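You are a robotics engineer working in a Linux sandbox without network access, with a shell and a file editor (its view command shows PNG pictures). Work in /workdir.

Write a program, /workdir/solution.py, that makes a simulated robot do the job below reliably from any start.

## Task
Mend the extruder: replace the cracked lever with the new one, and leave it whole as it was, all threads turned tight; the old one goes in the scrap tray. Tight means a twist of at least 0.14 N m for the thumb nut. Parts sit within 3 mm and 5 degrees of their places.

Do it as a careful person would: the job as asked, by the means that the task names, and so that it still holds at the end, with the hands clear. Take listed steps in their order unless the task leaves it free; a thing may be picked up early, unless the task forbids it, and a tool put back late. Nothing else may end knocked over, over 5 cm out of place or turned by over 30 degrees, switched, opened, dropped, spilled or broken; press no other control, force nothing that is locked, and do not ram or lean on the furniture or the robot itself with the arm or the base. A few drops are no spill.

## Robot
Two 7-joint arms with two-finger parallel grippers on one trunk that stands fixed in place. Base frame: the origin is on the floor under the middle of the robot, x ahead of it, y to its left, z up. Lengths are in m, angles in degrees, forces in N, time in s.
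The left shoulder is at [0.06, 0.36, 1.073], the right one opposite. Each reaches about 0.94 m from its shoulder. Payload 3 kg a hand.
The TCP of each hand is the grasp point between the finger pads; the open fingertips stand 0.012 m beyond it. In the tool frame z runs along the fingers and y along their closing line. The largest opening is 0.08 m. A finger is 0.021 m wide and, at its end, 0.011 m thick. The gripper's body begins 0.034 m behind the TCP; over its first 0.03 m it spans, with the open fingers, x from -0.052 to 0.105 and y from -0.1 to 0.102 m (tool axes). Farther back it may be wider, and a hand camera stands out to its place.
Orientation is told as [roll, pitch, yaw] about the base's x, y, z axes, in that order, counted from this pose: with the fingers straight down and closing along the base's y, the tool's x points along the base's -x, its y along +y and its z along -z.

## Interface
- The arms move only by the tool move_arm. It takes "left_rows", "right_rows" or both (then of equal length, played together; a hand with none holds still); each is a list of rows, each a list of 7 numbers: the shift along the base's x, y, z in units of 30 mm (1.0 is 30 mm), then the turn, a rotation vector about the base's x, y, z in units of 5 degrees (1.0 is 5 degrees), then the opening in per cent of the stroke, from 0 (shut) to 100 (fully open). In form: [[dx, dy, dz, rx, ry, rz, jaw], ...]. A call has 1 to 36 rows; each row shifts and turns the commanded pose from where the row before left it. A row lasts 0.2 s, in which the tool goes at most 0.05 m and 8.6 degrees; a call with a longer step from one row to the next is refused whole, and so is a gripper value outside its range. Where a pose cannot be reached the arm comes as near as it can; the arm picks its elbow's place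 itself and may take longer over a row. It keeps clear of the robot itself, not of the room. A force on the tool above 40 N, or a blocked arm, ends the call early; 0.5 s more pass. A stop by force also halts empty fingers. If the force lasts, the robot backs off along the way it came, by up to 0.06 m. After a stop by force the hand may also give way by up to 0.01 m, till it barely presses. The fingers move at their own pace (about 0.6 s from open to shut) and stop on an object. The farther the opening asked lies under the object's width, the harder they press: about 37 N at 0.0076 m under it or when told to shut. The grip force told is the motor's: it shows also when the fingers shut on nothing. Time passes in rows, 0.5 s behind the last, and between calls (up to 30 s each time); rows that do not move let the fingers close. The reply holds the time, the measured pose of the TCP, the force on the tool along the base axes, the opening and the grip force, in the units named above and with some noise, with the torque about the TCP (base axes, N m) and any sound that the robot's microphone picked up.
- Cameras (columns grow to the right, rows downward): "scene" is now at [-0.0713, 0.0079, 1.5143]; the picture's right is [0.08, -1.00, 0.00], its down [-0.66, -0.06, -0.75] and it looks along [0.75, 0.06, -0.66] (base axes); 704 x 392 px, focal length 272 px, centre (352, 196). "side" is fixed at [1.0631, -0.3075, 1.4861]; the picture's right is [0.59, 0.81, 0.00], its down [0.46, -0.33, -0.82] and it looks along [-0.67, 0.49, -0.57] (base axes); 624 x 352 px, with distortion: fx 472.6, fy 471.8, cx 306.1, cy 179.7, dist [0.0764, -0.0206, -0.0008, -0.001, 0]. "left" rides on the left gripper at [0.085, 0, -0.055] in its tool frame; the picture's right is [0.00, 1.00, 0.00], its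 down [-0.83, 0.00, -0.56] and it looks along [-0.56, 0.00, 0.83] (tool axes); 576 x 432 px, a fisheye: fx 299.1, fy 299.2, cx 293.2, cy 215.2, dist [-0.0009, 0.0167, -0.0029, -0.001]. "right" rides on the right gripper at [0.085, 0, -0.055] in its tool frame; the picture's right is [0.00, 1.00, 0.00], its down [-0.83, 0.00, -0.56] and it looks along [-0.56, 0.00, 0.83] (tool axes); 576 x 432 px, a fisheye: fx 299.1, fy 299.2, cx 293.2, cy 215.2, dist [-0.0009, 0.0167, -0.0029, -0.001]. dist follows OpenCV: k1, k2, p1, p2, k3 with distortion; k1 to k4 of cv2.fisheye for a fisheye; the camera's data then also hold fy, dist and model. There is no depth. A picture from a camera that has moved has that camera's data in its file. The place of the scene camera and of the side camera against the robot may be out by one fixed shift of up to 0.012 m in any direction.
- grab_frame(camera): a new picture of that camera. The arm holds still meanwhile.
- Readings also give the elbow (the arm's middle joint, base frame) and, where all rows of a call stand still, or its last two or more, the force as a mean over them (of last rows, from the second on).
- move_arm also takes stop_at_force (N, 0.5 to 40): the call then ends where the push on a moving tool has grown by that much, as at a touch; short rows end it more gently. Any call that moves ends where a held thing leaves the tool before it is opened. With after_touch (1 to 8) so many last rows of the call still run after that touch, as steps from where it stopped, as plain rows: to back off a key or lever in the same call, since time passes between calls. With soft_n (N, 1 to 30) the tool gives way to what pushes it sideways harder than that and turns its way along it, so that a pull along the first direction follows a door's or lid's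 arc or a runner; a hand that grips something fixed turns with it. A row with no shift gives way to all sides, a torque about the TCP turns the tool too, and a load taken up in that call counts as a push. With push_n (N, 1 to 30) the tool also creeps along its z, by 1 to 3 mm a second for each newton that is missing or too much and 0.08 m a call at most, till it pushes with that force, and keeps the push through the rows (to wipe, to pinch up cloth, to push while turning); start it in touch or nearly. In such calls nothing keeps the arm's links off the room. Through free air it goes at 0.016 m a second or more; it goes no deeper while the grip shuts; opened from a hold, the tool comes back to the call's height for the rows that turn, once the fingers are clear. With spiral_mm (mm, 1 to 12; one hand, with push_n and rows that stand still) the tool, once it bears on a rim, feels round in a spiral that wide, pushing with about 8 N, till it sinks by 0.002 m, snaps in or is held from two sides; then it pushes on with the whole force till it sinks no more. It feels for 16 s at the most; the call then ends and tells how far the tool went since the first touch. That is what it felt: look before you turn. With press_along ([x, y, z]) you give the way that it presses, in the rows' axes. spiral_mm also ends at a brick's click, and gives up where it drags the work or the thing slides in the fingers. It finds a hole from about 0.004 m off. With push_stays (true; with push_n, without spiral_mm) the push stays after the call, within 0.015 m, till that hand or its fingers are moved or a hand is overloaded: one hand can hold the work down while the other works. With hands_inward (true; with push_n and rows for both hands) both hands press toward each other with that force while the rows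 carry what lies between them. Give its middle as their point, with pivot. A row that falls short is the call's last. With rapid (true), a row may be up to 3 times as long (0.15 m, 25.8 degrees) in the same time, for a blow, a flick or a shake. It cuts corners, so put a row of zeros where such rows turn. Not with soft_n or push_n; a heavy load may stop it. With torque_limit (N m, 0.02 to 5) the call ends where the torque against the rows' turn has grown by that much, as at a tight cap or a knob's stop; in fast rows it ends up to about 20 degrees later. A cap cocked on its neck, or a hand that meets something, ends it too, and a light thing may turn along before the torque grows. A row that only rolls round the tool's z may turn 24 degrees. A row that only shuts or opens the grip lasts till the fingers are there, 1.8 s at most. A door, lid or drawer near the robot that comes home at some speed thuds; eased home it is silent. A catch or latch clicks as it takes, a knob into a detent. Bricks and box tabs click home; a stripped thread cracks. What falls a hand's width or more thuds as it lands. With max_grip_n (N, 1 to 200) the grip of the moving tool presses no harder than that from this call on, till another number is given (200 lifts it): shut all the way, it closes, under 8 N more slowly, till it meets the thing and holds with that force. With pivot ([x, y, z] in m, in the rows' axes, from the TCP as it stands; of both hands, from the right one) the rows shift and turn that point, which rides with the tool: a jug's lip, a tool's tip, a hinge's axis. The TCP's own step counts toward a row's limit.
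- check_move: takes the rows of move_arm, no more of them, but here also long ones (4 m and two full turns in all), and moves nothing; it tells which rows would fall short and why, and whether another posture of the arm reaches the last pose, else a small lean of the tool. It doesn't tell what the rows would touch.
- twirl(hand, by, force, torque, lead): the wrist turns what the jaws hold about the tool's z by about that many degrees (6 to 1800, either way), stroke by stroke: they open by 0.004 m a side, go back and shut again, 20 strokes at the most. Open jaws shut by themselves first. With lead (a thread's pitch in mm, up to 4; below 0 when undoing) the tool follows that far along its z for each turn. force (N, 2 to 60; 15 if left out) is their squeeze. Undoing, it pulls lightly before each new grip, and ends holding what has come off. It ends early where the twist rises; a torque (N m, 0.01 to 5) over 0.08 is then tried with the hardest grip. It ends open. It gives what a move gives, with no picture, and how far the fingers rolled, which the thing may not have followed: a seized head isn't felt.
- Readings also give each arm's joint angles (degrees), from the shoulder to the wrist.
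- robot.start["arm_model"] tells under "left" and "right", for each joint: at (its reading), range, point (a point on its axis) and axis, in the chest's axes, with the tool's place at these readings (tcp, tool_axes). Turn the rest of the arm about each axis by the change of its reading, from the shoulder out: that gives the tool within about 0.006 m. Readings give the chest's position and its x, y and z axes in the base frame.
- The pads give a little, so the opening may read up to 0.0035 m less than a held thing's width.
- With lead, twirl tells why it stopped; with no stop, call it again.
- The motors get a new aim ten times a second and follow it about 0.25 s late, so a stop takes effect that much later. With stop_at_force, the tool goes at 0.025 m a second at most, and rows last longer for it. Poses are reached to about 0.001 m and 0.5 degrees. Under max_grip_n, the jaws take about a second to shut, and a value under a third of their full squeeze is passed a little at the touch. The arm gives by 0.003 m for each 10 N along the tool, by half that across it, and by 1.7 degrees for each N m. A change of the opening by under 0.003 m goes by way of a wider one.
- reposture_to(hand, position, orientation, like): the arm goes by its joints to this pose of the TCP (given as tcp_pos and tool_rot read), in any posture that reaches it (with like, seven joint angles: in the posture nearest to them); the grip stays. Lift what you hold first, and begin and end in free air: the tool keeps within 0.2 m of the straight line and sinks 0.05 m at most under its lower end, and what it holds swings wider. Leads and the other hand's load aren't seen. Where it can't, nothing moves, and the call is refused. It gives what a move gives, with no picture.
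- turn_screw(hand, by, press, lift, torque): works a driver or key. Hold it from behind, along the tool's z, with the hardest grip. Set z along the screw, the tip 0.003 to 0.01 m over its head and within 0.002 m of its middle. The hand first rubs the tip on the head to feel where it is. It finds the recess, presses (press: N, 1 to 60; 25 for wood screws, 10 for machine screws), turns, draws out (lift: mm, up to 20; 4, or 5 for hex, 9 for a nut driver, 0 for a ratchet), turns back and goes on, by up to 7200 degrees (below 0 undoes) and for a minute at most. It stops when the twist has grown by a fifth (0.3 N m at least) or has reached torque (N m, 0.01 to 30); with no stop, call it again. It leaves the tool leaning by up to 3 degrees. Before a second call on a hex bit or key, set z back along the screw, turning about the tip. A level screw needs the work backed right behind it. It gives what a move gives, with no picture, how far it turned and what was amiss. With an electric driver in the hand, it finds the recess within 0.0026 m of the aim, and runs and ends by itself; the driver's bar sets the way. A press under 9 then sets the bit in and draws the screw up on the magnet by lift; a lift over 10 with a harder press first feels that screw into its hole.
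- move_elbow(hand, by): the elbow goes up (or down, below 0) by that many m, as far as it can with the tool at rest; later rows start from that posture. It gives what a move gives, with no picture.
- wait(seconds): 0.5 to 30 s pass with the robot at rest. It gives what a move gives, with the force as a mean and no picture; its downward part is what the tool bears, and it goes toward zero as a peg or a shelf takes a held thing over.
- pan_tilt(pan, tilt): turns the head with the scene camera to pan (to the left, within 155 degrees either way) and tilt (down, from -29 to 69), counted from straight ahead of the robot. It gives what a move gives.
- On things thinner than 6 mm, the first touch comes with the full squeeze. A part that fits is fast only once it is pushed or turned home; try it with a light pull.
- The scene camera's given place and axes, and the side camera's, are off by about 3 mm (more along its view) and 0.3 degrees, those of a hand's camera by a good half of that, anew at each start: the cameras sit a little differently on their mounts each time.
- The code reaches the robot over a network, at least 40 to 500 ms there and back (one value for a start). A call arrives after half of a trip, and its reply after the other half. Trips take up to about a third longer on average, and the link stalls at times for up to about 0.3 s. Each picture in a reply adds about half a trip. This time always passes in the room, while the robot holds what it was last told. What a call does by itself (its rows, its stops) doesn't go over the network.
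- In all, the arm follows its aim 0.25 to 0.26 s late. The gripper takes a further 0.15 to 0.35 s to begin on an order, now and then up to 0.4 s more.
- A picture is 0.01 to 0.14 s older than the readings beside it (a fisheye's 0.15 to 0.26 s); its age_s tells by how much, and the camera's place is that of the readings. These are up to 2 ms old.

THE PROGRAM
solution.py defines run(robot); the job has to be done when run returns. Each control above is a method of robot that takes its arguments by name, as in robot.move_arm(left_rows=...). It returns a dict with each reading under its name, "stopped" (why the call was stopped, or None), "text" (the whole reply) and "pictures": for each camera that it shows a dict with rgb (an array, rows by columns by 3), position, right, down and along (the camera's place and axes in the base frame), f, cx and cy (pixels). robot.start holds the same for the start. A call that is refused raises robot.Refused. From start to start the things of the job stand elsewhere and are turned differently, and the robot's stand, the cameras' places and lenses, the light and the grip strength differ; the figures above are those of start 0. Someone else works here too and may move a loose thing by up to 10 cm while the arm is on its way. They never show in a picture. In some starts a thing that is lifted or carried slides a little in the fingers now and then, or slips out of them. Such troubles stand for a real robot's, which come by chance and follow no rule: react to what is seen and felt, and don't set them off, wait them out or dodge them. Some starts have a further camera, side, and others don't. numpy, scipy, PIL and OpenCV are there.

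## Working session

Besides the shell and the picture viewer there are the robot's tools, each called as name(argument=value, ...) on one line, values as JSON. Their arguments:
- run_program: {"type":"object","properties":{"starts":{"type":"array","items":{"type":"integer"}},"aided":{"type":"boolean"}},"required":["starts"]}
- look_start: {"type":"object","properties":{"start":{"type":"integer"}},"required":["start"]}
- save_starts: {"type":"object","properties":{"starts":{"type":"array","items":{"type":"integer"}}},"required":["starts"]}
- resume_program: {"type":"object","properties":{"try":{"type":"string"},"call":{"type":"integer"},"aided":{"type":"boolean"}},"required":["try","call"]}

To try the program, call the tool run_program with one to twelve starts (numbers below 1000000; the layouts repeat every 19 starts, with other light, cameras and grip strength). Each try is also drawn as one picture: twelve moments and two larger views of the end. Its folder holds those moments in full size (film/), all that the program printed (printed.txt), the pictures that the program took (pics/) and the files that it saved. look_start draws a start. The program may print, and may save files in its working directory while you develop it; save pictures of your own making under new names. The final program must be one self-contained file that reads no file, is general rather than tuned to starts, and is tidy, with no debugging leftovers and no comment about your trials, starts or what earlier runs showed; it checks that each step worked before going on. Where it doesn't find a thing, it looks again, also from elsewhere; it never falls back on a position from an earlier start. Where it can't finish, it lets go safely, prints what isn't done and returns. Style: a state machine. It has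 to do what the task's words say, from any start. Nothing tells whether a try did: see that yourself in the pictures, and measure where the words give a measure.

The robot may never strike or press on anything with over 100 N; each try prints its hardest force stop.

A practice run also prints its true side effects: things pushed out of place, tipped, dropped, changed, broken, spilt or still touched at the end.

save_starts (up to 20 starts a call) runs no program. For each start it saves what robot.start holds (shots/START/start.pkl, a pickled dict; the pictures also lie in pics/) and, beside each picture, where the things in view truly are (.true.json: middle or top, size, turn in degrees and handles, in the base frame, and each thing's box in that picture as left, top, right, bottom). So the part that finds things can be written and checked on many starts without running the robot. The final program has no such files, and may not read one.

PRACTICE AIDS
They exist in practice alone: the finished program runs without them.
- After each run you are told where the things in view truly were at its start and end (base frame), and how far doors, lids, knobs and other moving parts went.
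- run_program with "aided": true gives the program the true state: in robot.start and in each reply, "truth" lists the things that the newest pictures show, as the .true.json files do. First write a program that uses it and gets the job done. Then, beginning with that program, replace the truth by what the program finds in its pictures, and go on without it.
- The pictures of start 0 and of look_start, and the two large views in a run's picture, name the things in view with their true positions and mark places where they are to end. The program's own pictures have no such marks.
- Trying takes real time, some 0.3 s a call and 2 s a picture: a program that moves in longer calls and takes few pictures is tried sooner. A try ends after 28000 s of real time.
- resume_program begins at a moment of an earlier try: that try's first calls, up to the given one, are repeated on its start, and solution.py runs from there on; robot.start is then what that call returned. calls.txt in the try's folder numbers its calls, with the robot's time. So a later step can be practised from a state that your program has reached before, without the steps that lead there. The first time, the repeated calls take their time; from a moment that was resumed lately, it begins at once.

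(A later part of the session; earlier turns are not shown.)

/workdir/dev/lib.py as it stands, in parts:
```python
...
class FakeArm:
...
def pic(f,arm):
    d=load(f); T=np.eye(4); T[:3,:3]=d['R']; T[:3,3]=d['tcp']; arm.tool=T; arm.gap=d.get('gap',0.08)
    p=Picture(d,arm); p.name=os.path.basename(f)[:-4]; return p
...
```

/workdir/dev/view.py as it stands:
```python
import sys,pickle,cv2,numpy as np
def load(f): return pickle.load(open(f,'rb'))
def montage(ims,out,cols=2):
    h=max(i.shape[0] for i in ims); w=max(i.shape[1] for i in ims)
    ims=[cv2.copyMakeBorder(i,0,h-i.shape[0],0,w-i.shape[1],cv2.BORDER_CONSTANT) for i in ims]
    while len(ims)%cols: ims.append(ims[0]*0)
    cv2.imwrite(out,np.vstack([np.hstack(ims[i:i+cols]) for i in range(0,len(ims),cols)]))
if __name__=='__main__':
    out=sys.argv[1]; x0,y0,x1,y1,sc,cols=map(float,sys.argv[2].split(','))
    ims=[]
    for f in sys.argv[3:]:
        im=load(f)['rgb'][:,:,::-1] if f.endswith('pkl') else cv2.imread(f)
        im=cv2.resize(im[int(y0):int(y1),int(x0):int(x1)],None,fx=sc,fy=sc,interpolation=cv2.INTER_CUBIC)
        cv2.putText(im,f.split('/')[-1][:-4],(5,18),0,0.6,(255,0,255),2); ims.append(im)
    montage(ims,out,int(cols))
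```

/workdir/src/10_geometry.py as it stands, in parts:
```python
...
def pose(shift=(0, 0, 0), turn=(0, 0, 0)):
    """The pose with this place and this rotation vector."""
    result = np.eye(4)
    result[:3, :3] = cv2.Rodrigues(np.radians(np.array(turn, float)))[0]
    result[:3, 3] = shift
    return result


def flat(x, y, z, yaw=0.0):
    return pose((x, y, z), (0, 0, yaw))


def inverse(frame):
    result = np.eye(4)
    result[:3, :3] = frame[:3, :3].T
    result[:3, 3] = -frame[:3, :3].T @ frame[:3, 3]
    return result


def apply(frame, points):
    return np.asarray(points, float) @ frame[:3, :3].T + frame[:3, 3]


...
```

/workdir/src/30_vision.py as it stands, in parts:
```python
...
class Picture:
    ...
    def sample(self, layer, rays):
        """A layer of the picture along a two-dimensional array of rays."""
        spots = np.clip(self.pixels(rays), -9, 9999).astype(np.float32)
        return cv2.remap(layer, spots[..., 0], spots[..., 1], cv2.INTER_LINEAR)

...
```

View /workdir/v/a.png

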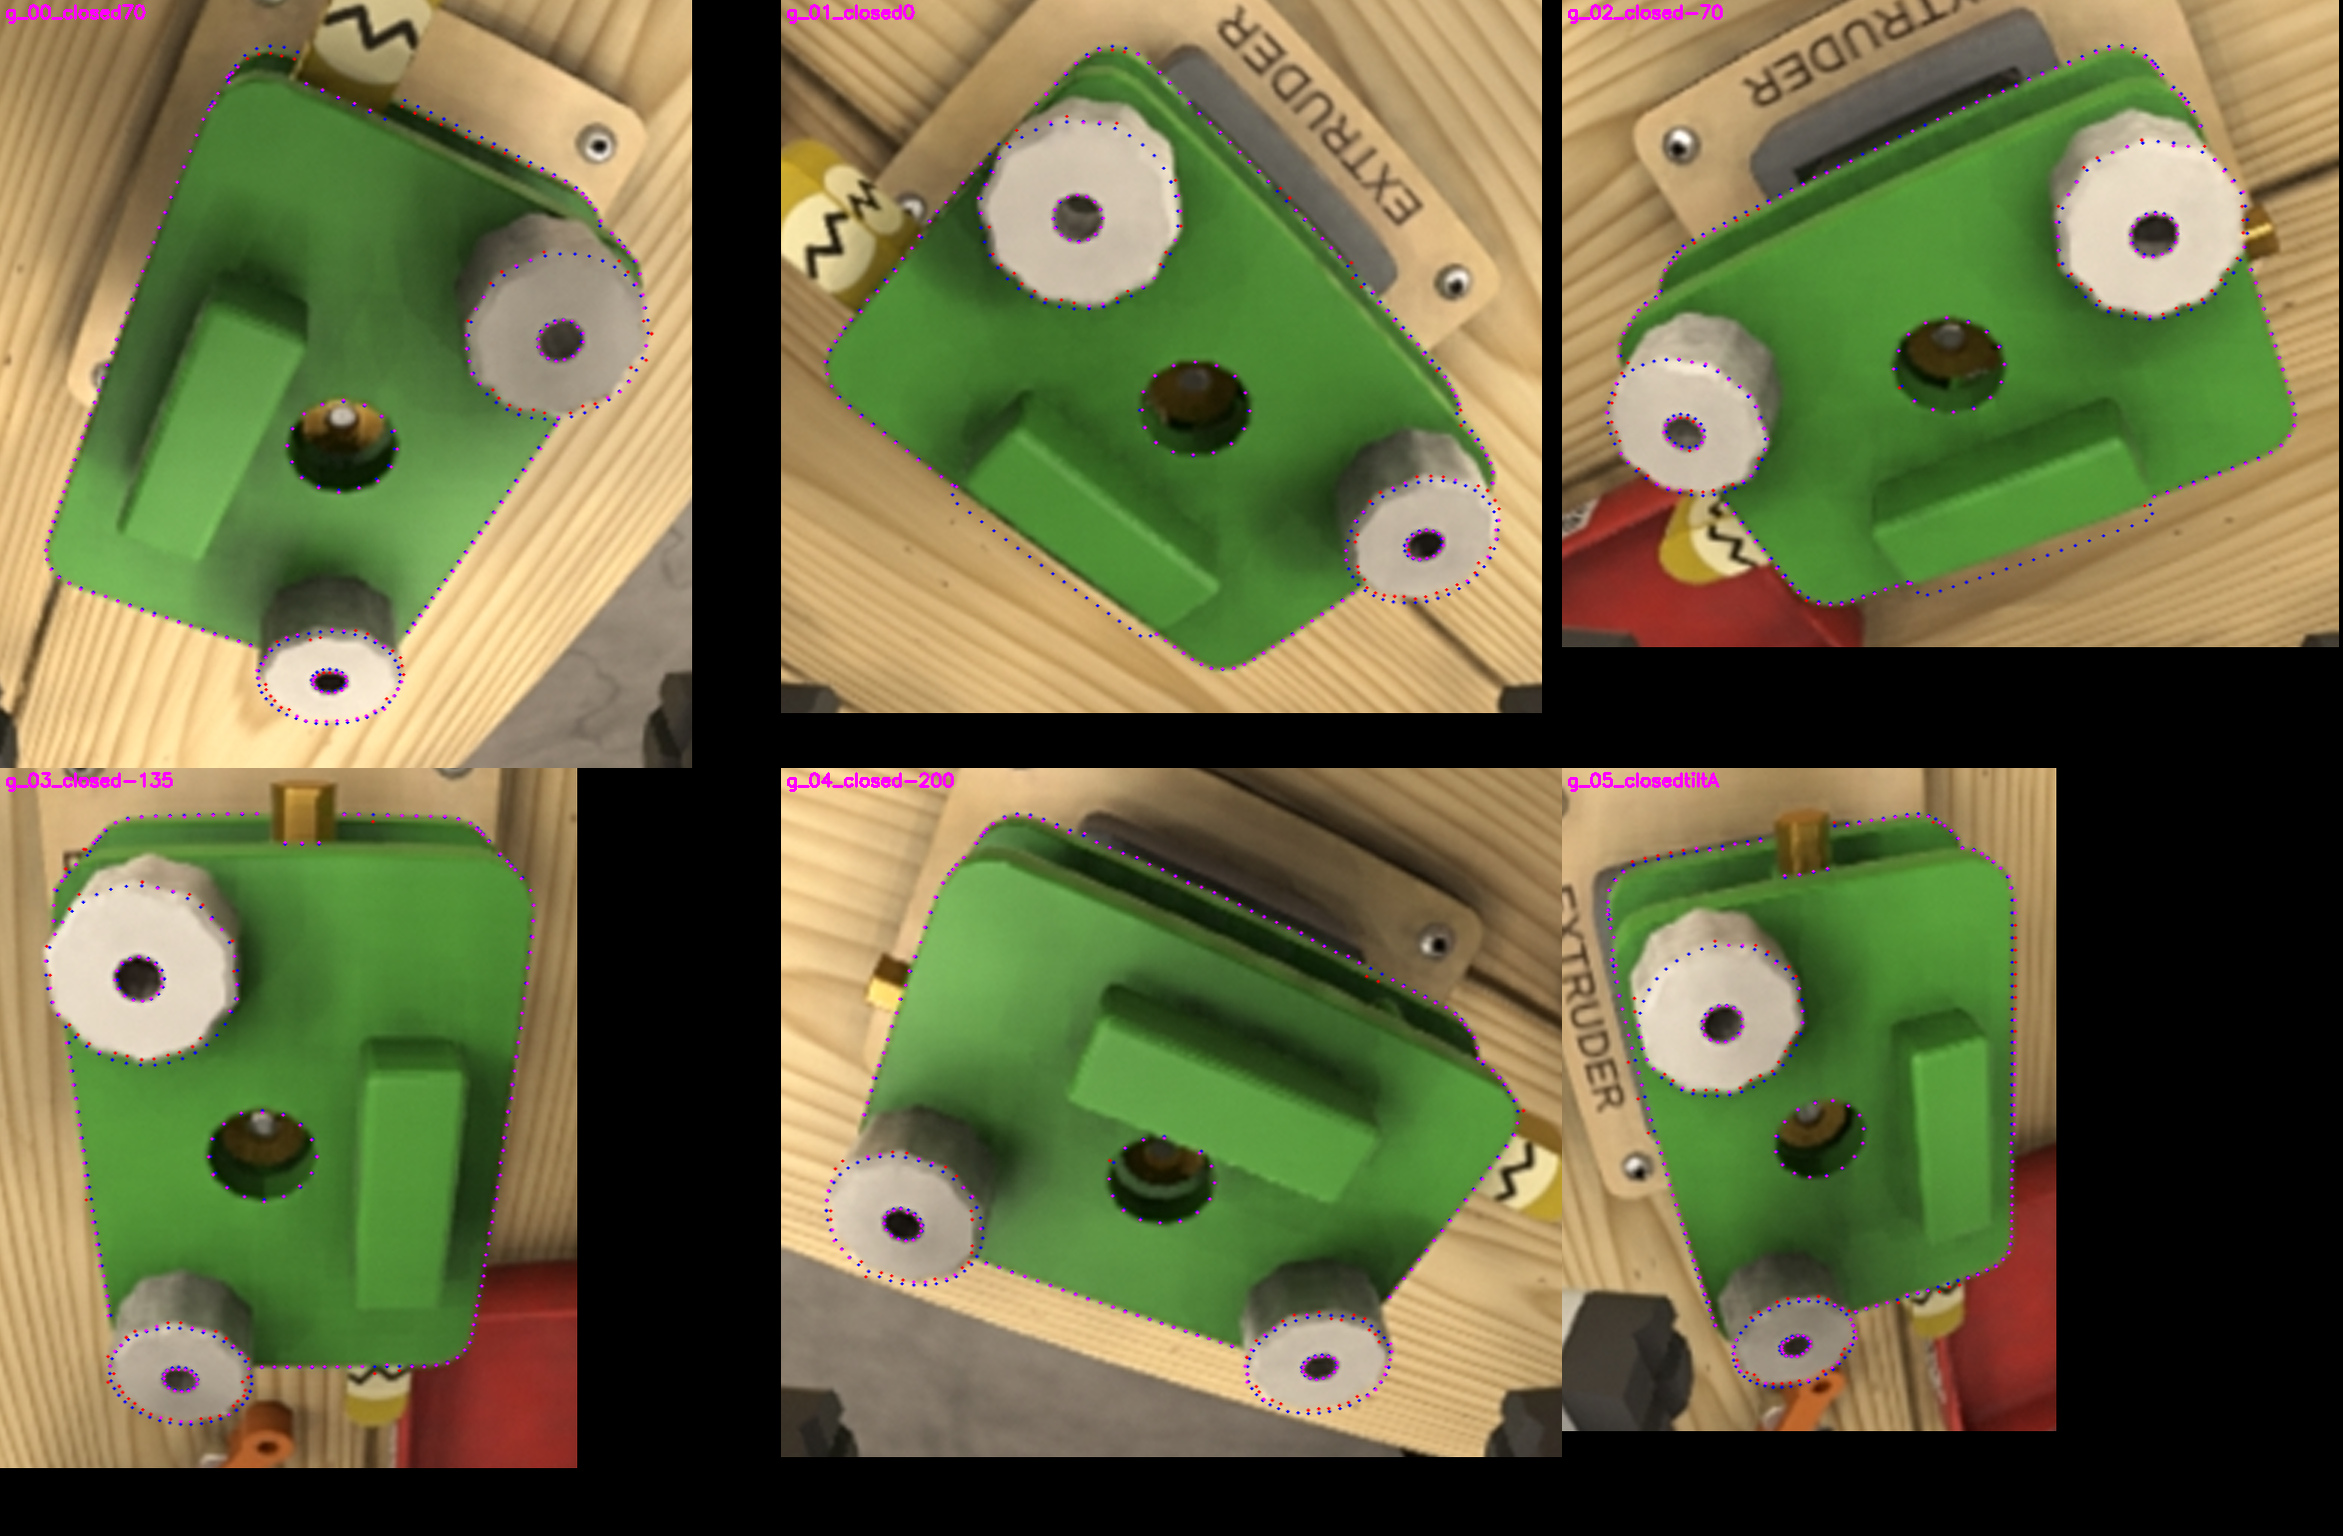

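```bash
cd /workdir; cat >> dev/lib.py <<'EOF'
def rect(p,place,z,x0,x1,y0,y1,res=0.125):
    u,v=np.meshgrid(np.arange(x0,x1,res),np.arange(y1,y0,-res))
    return p.sample(p.rgb,apply(inverse(p.camera)@place,np.stack([u,v,u*0+z],-1)*MM))
def gridded(im,x0,x1,y0,y1,res=0.125,step=5,tag=''):
    im=np.ascontiguousarray(np.clip(im,0,255).astype(np.uint8)[:,:,::-1])
    for x in range(int(math.ceil(x0/step))*step,int(x1),step):
        for y in range(int(math.ceil(y0/step))*step,int(y1),step):
            cv2.drawMarker(im,(int(round((x-x0)/res)),int(round((y1-y)/res))),(255,0,255),cv2.MARKER_CROSS,5 if x%10 or y%10 else 9,1)
            if x==int(math.ceil(x0/step))*step and y%10==0: cv2.putText(im,str(y),(0,int((y1-y)/res)-3),0,0.45,(255,255,0),1)
        if x%10==0: cv2.putText(im,str(x),(int((x-x0)/res)-8,12),0,0.45,(255,255,0),1)
    cv2.putText(im,tag,(30,32),0,0.6,(255,0,255),2)
    return im
def run8():
    arm=FakeArm(); arm.mount=pose(np.array([0.68,1.58,-0.36])*MM,[0.07,-0.063,0.065]); E=flat(0.6664,0.0834,0.9,-135)@flat(0.00022,-0.00034,0.0002,-0.1)
    return arm,E,lambda *ns:[pic(glob.glob(f'runs/008_start0/g_{n:02d}*.pkl')[0],arm) for n in ns]
EOF
cat > dev/t2.py <<'EOF'
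exec(open('dev/lib.py').read())
arm,E,get=run8(); B=(-46,46,-32,32)
ims=[]
for p in get(17,18,19): ims.append(gridded(rect(p,E,84,*B),*B,tag=p.name+' z84'))
for p in get(31,32,33): ims.append(gridded(rect(p,E,66,*B),*B,tag=p.name+' z66'))
for p in get(31,32,33): ims.append(gridded(rect(p,E,54,*B),*B,tag=p.name+' z54'))
montage(ims,'v/a.png',3)
EOF
python3 dev/t2.py
```

```text
(no output)
```

View /workdir/v/a.png

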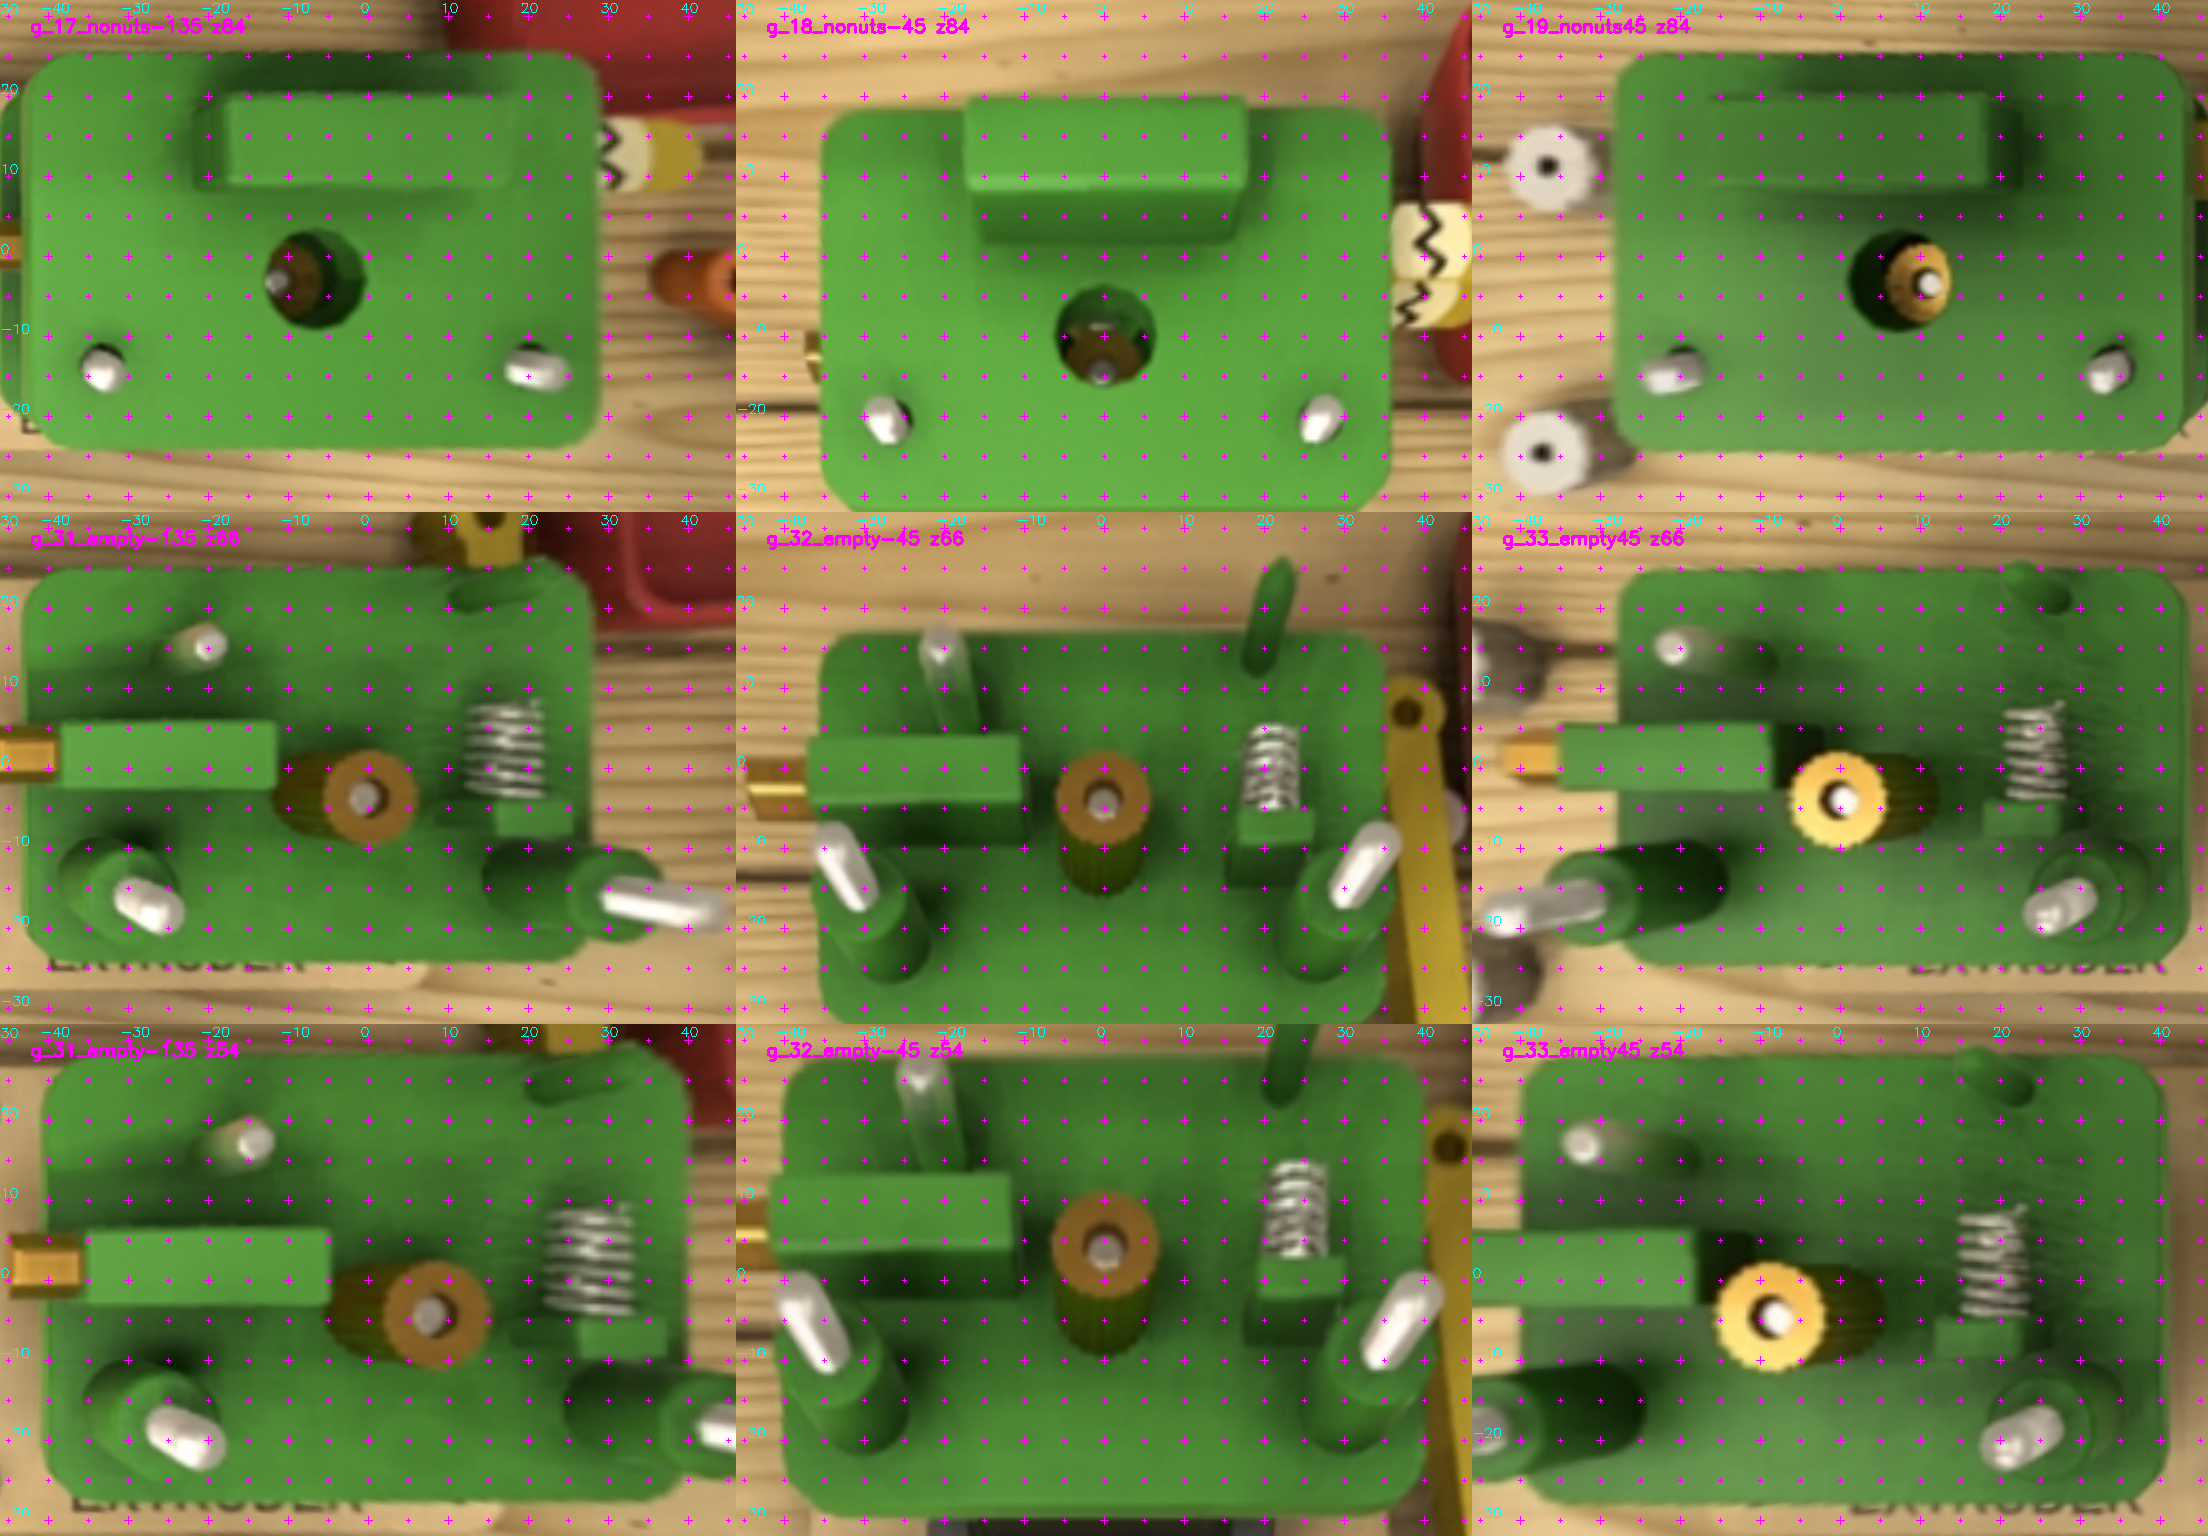

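```bash
cd /workdir; cat > dev/t2.py <<'EOF'
exec(open('dev/lib.py').read())
arm,E,get=run8(); B=(-12,90,-20,14)
ims=[]; L=E@flat(-0.021,0.015,0.054)
for p in get(24,25,26): ims.append(gridded(rect(p,L,12,*B,0.1),*B,0.1,tag=p.name+' z12'))
N=flat(0.526,-0.016,0.9,-168)@flat(-0.0385,0.0025,0)
for p in get(34,35,36): ims.append(gridded(rect(p,N,12,*B,0.1),*B,0.1,tag=p.name+' z12'))
N=flat(0.627,0.026,0.9,142)@flat(-0.0385,-0.0025,0); B=(-12,90,-17,17)
for p in get(34,43): ims.append(gridded(rect(p,N,12,*B,0.1),*B,0.1,tag=p.name+' z12'))
montage(ims,'v/a.png',2)
EOF
python3 dev/t2.py;  python3 dev/view.py v/b.png 170,210,410,420,4,2 runs/008_start0/g_{10,14,29,39}_*.pkl
```

```text
(no output)
```

View /workdir/v/a.png

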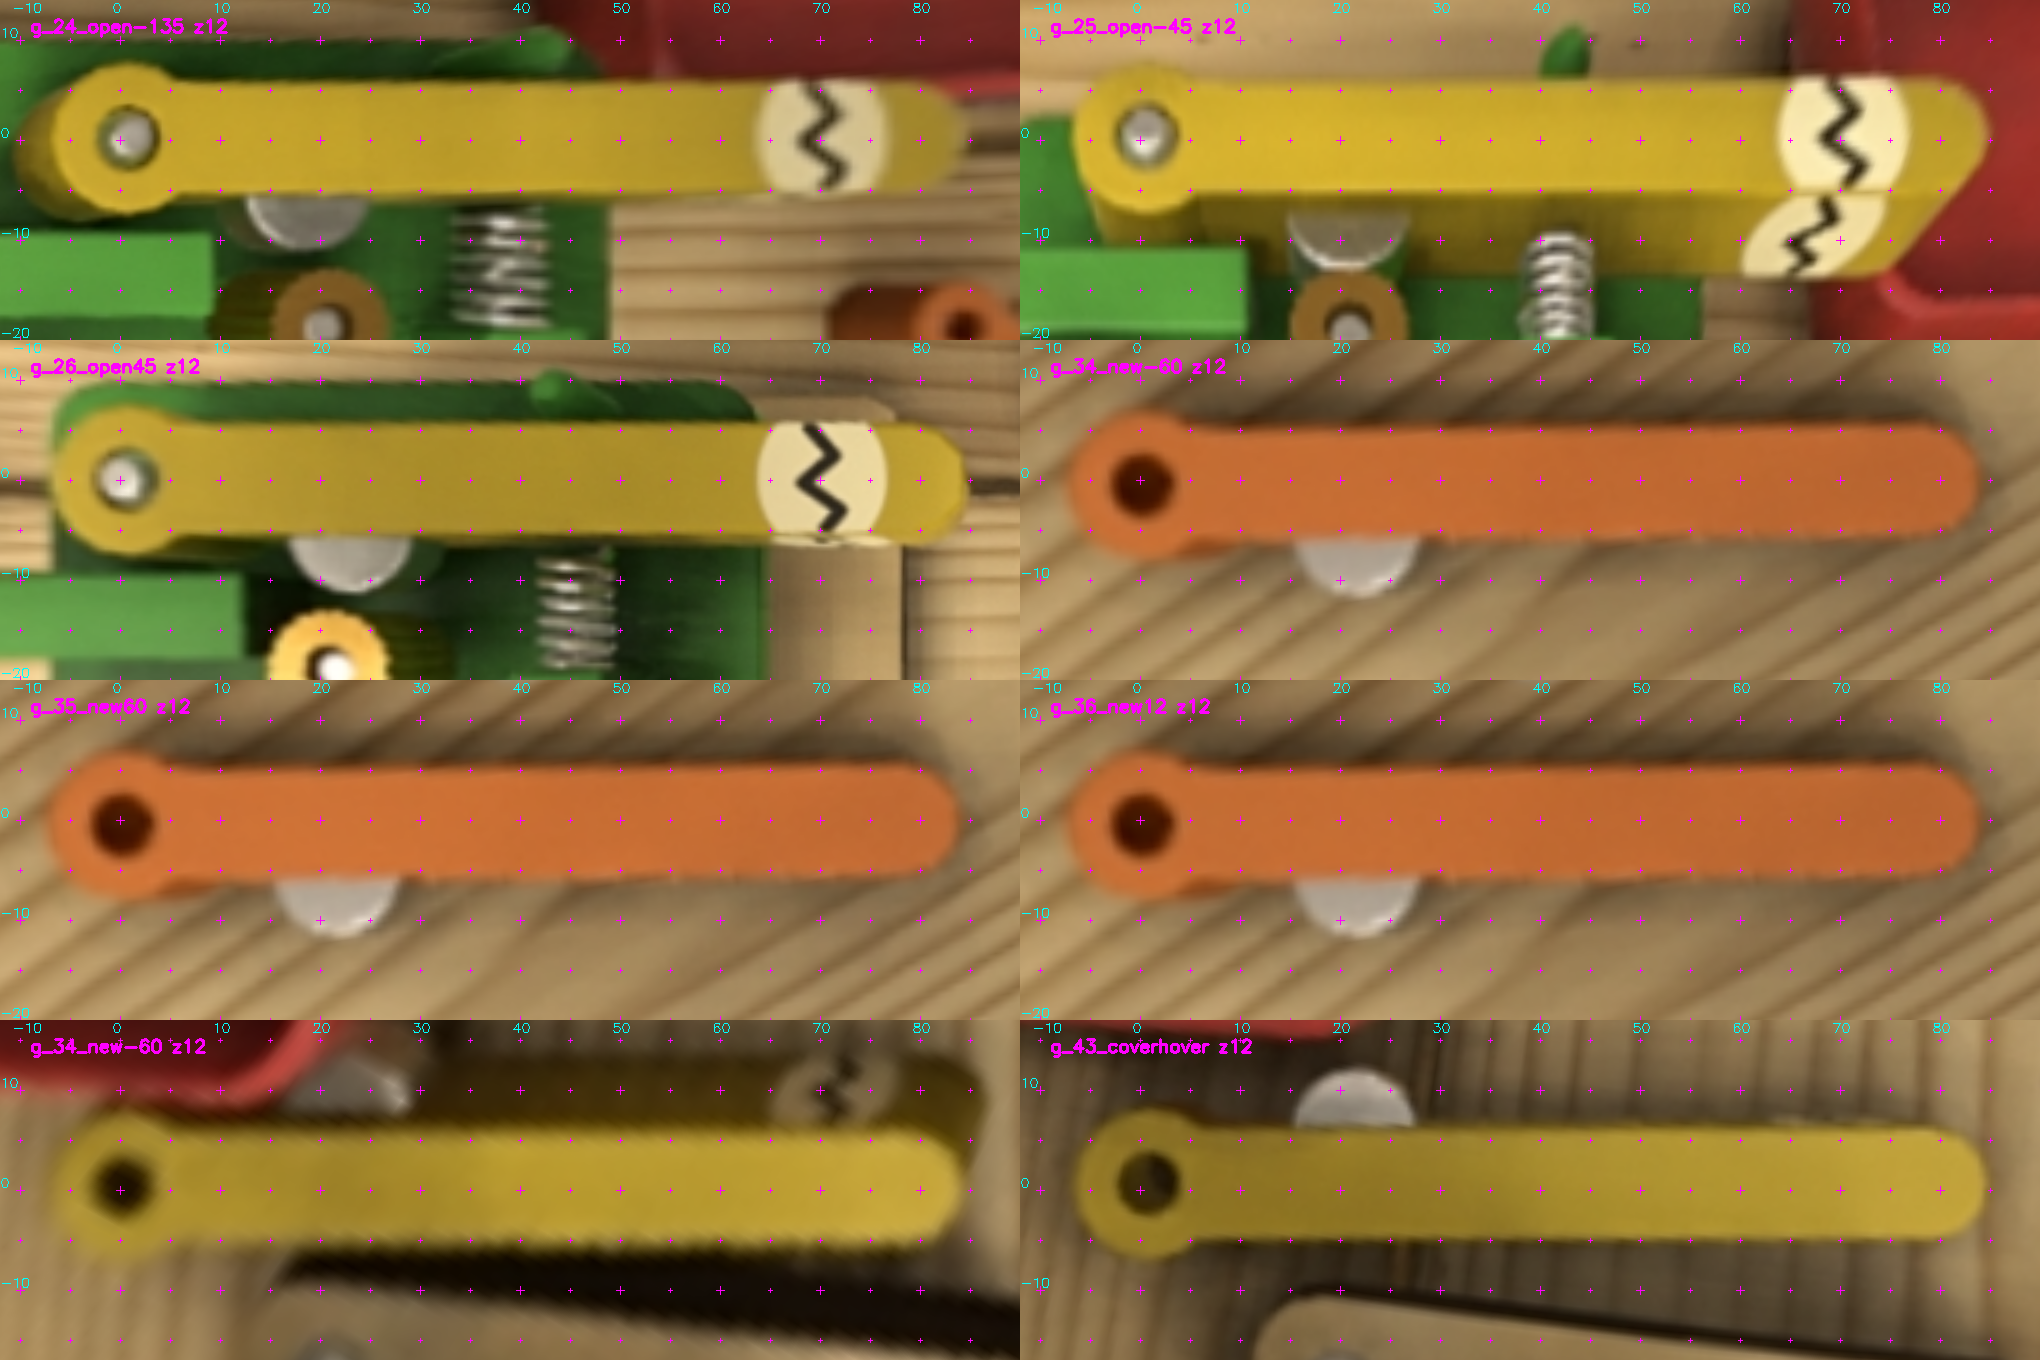

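View /workdir/v/b.png

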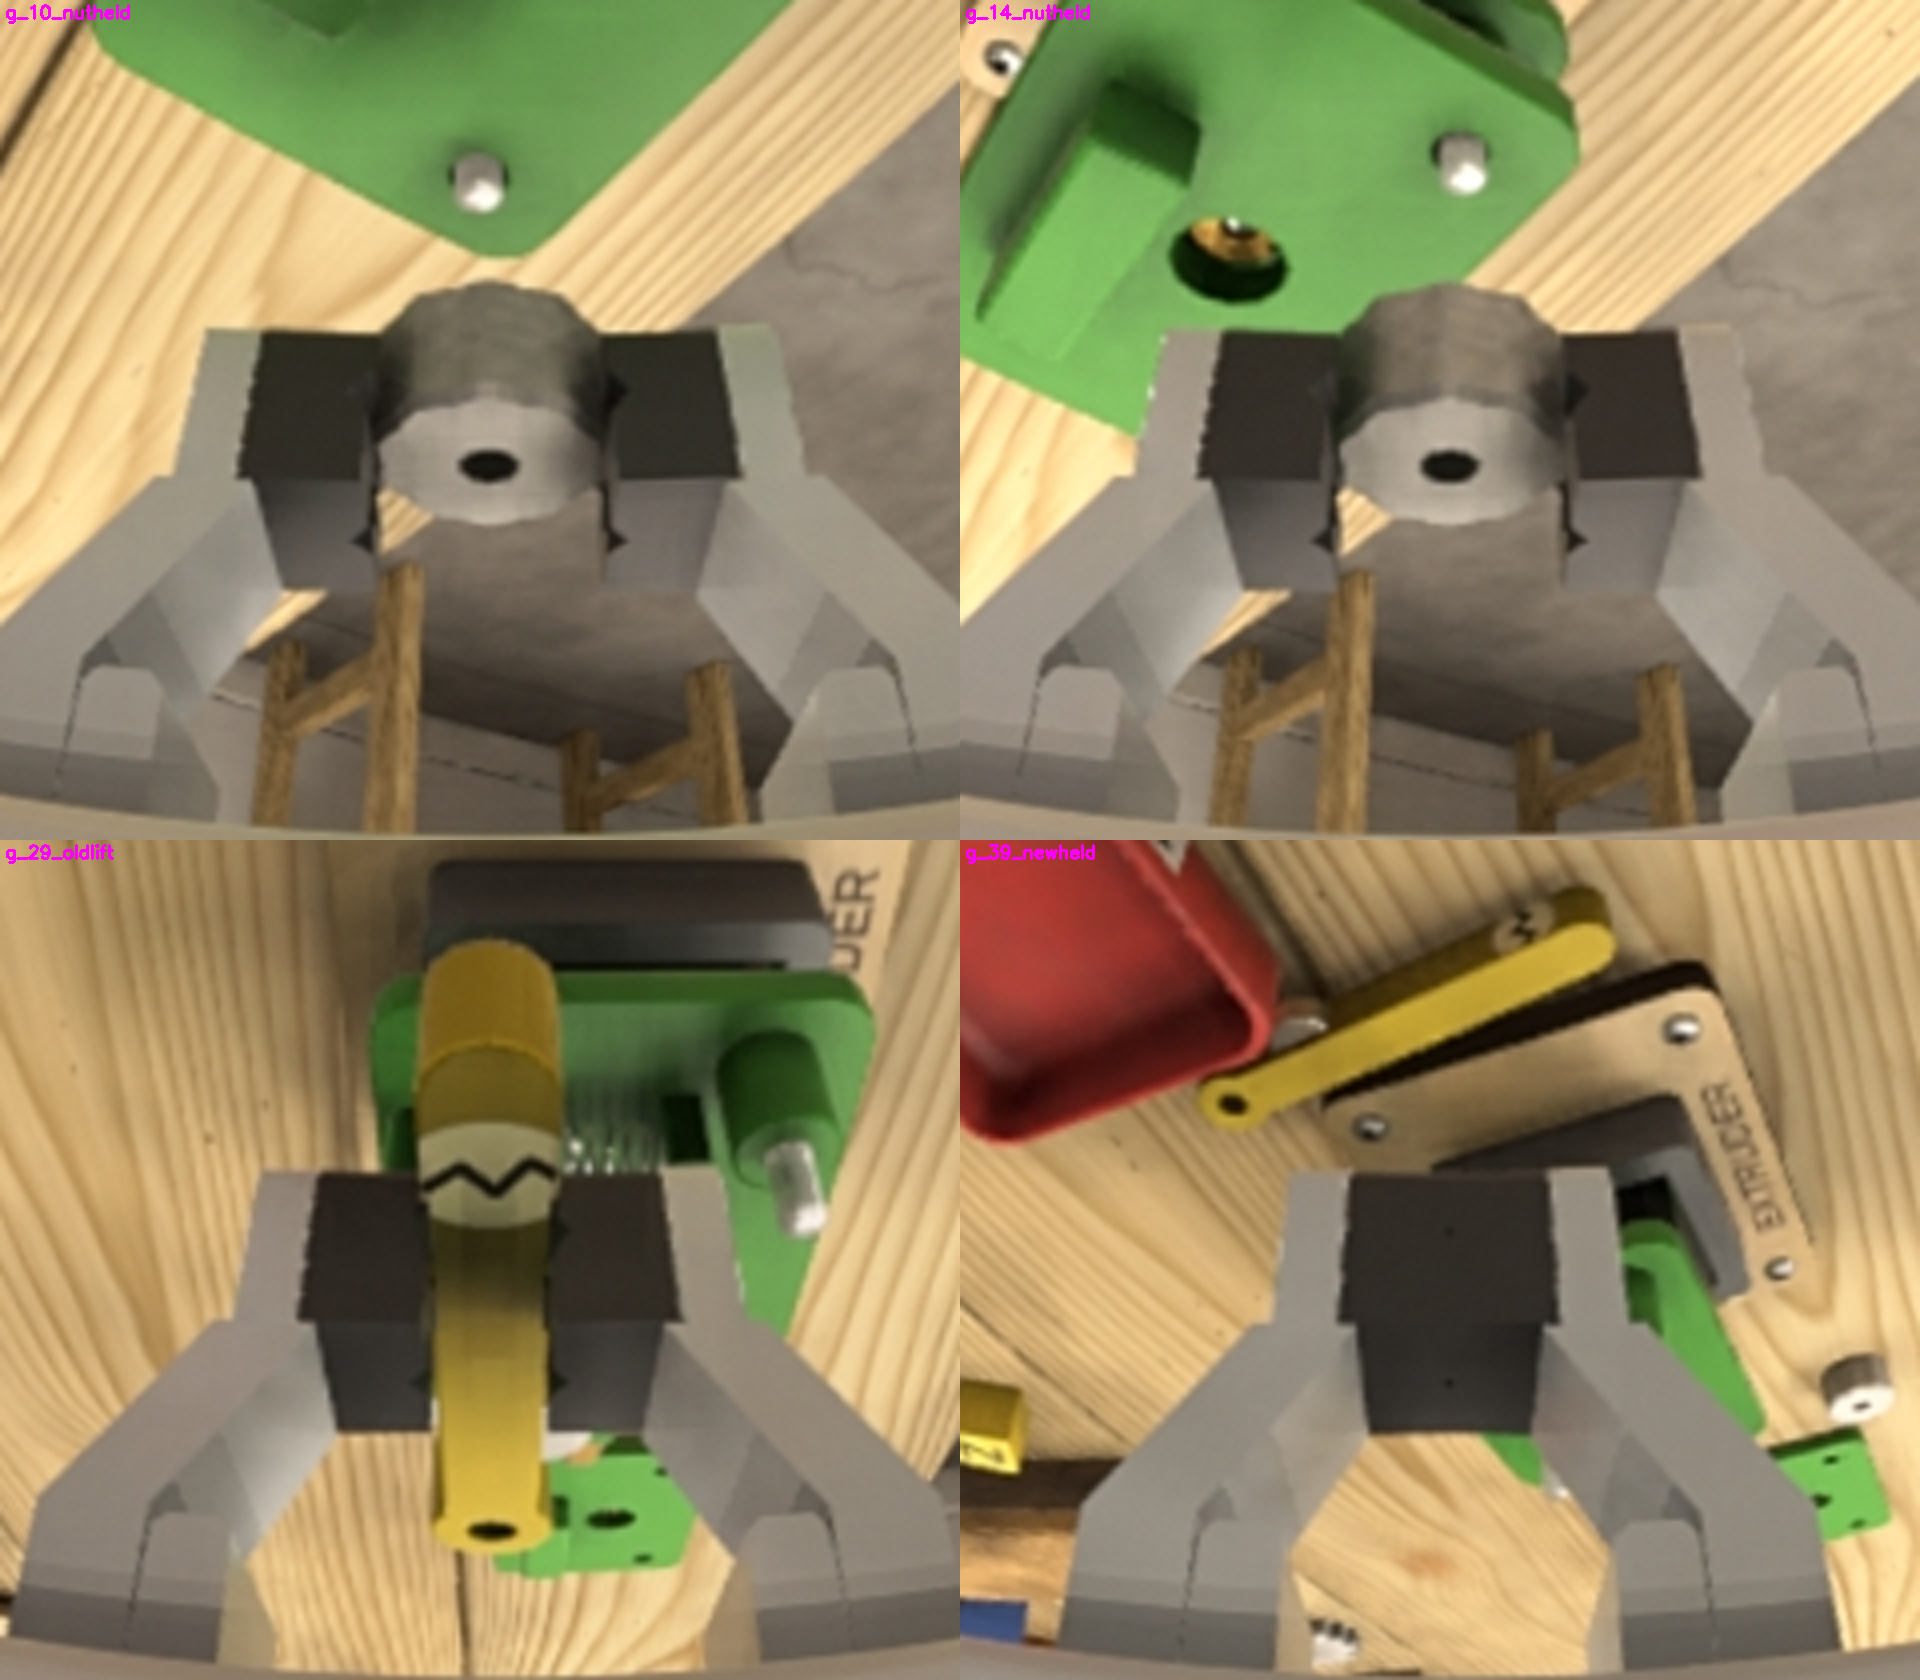

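```bash
cd /workdir; cat > dev/t2.py <<'EOF'
exec(open('dev/lib.py').read())
arm,E,get=run8(); B=(-70,70,-40,20)
ims=[]
F=np.eye(4); F[:3,:3]=np.c_[[0,1,0],[0,0,1],[1,0,0]]
for p in get(39,10,9,3): ims.append(gridded(rect(p,p.tool@F,10.5,*B,0.15),*B,0.15,tag=p.name+' gap %.1f'%(p.data['gap']*1000)))
montage(ims,'v/a.png',2)
EOF
python3 dev/t2.py
```

```text
(no output)
```

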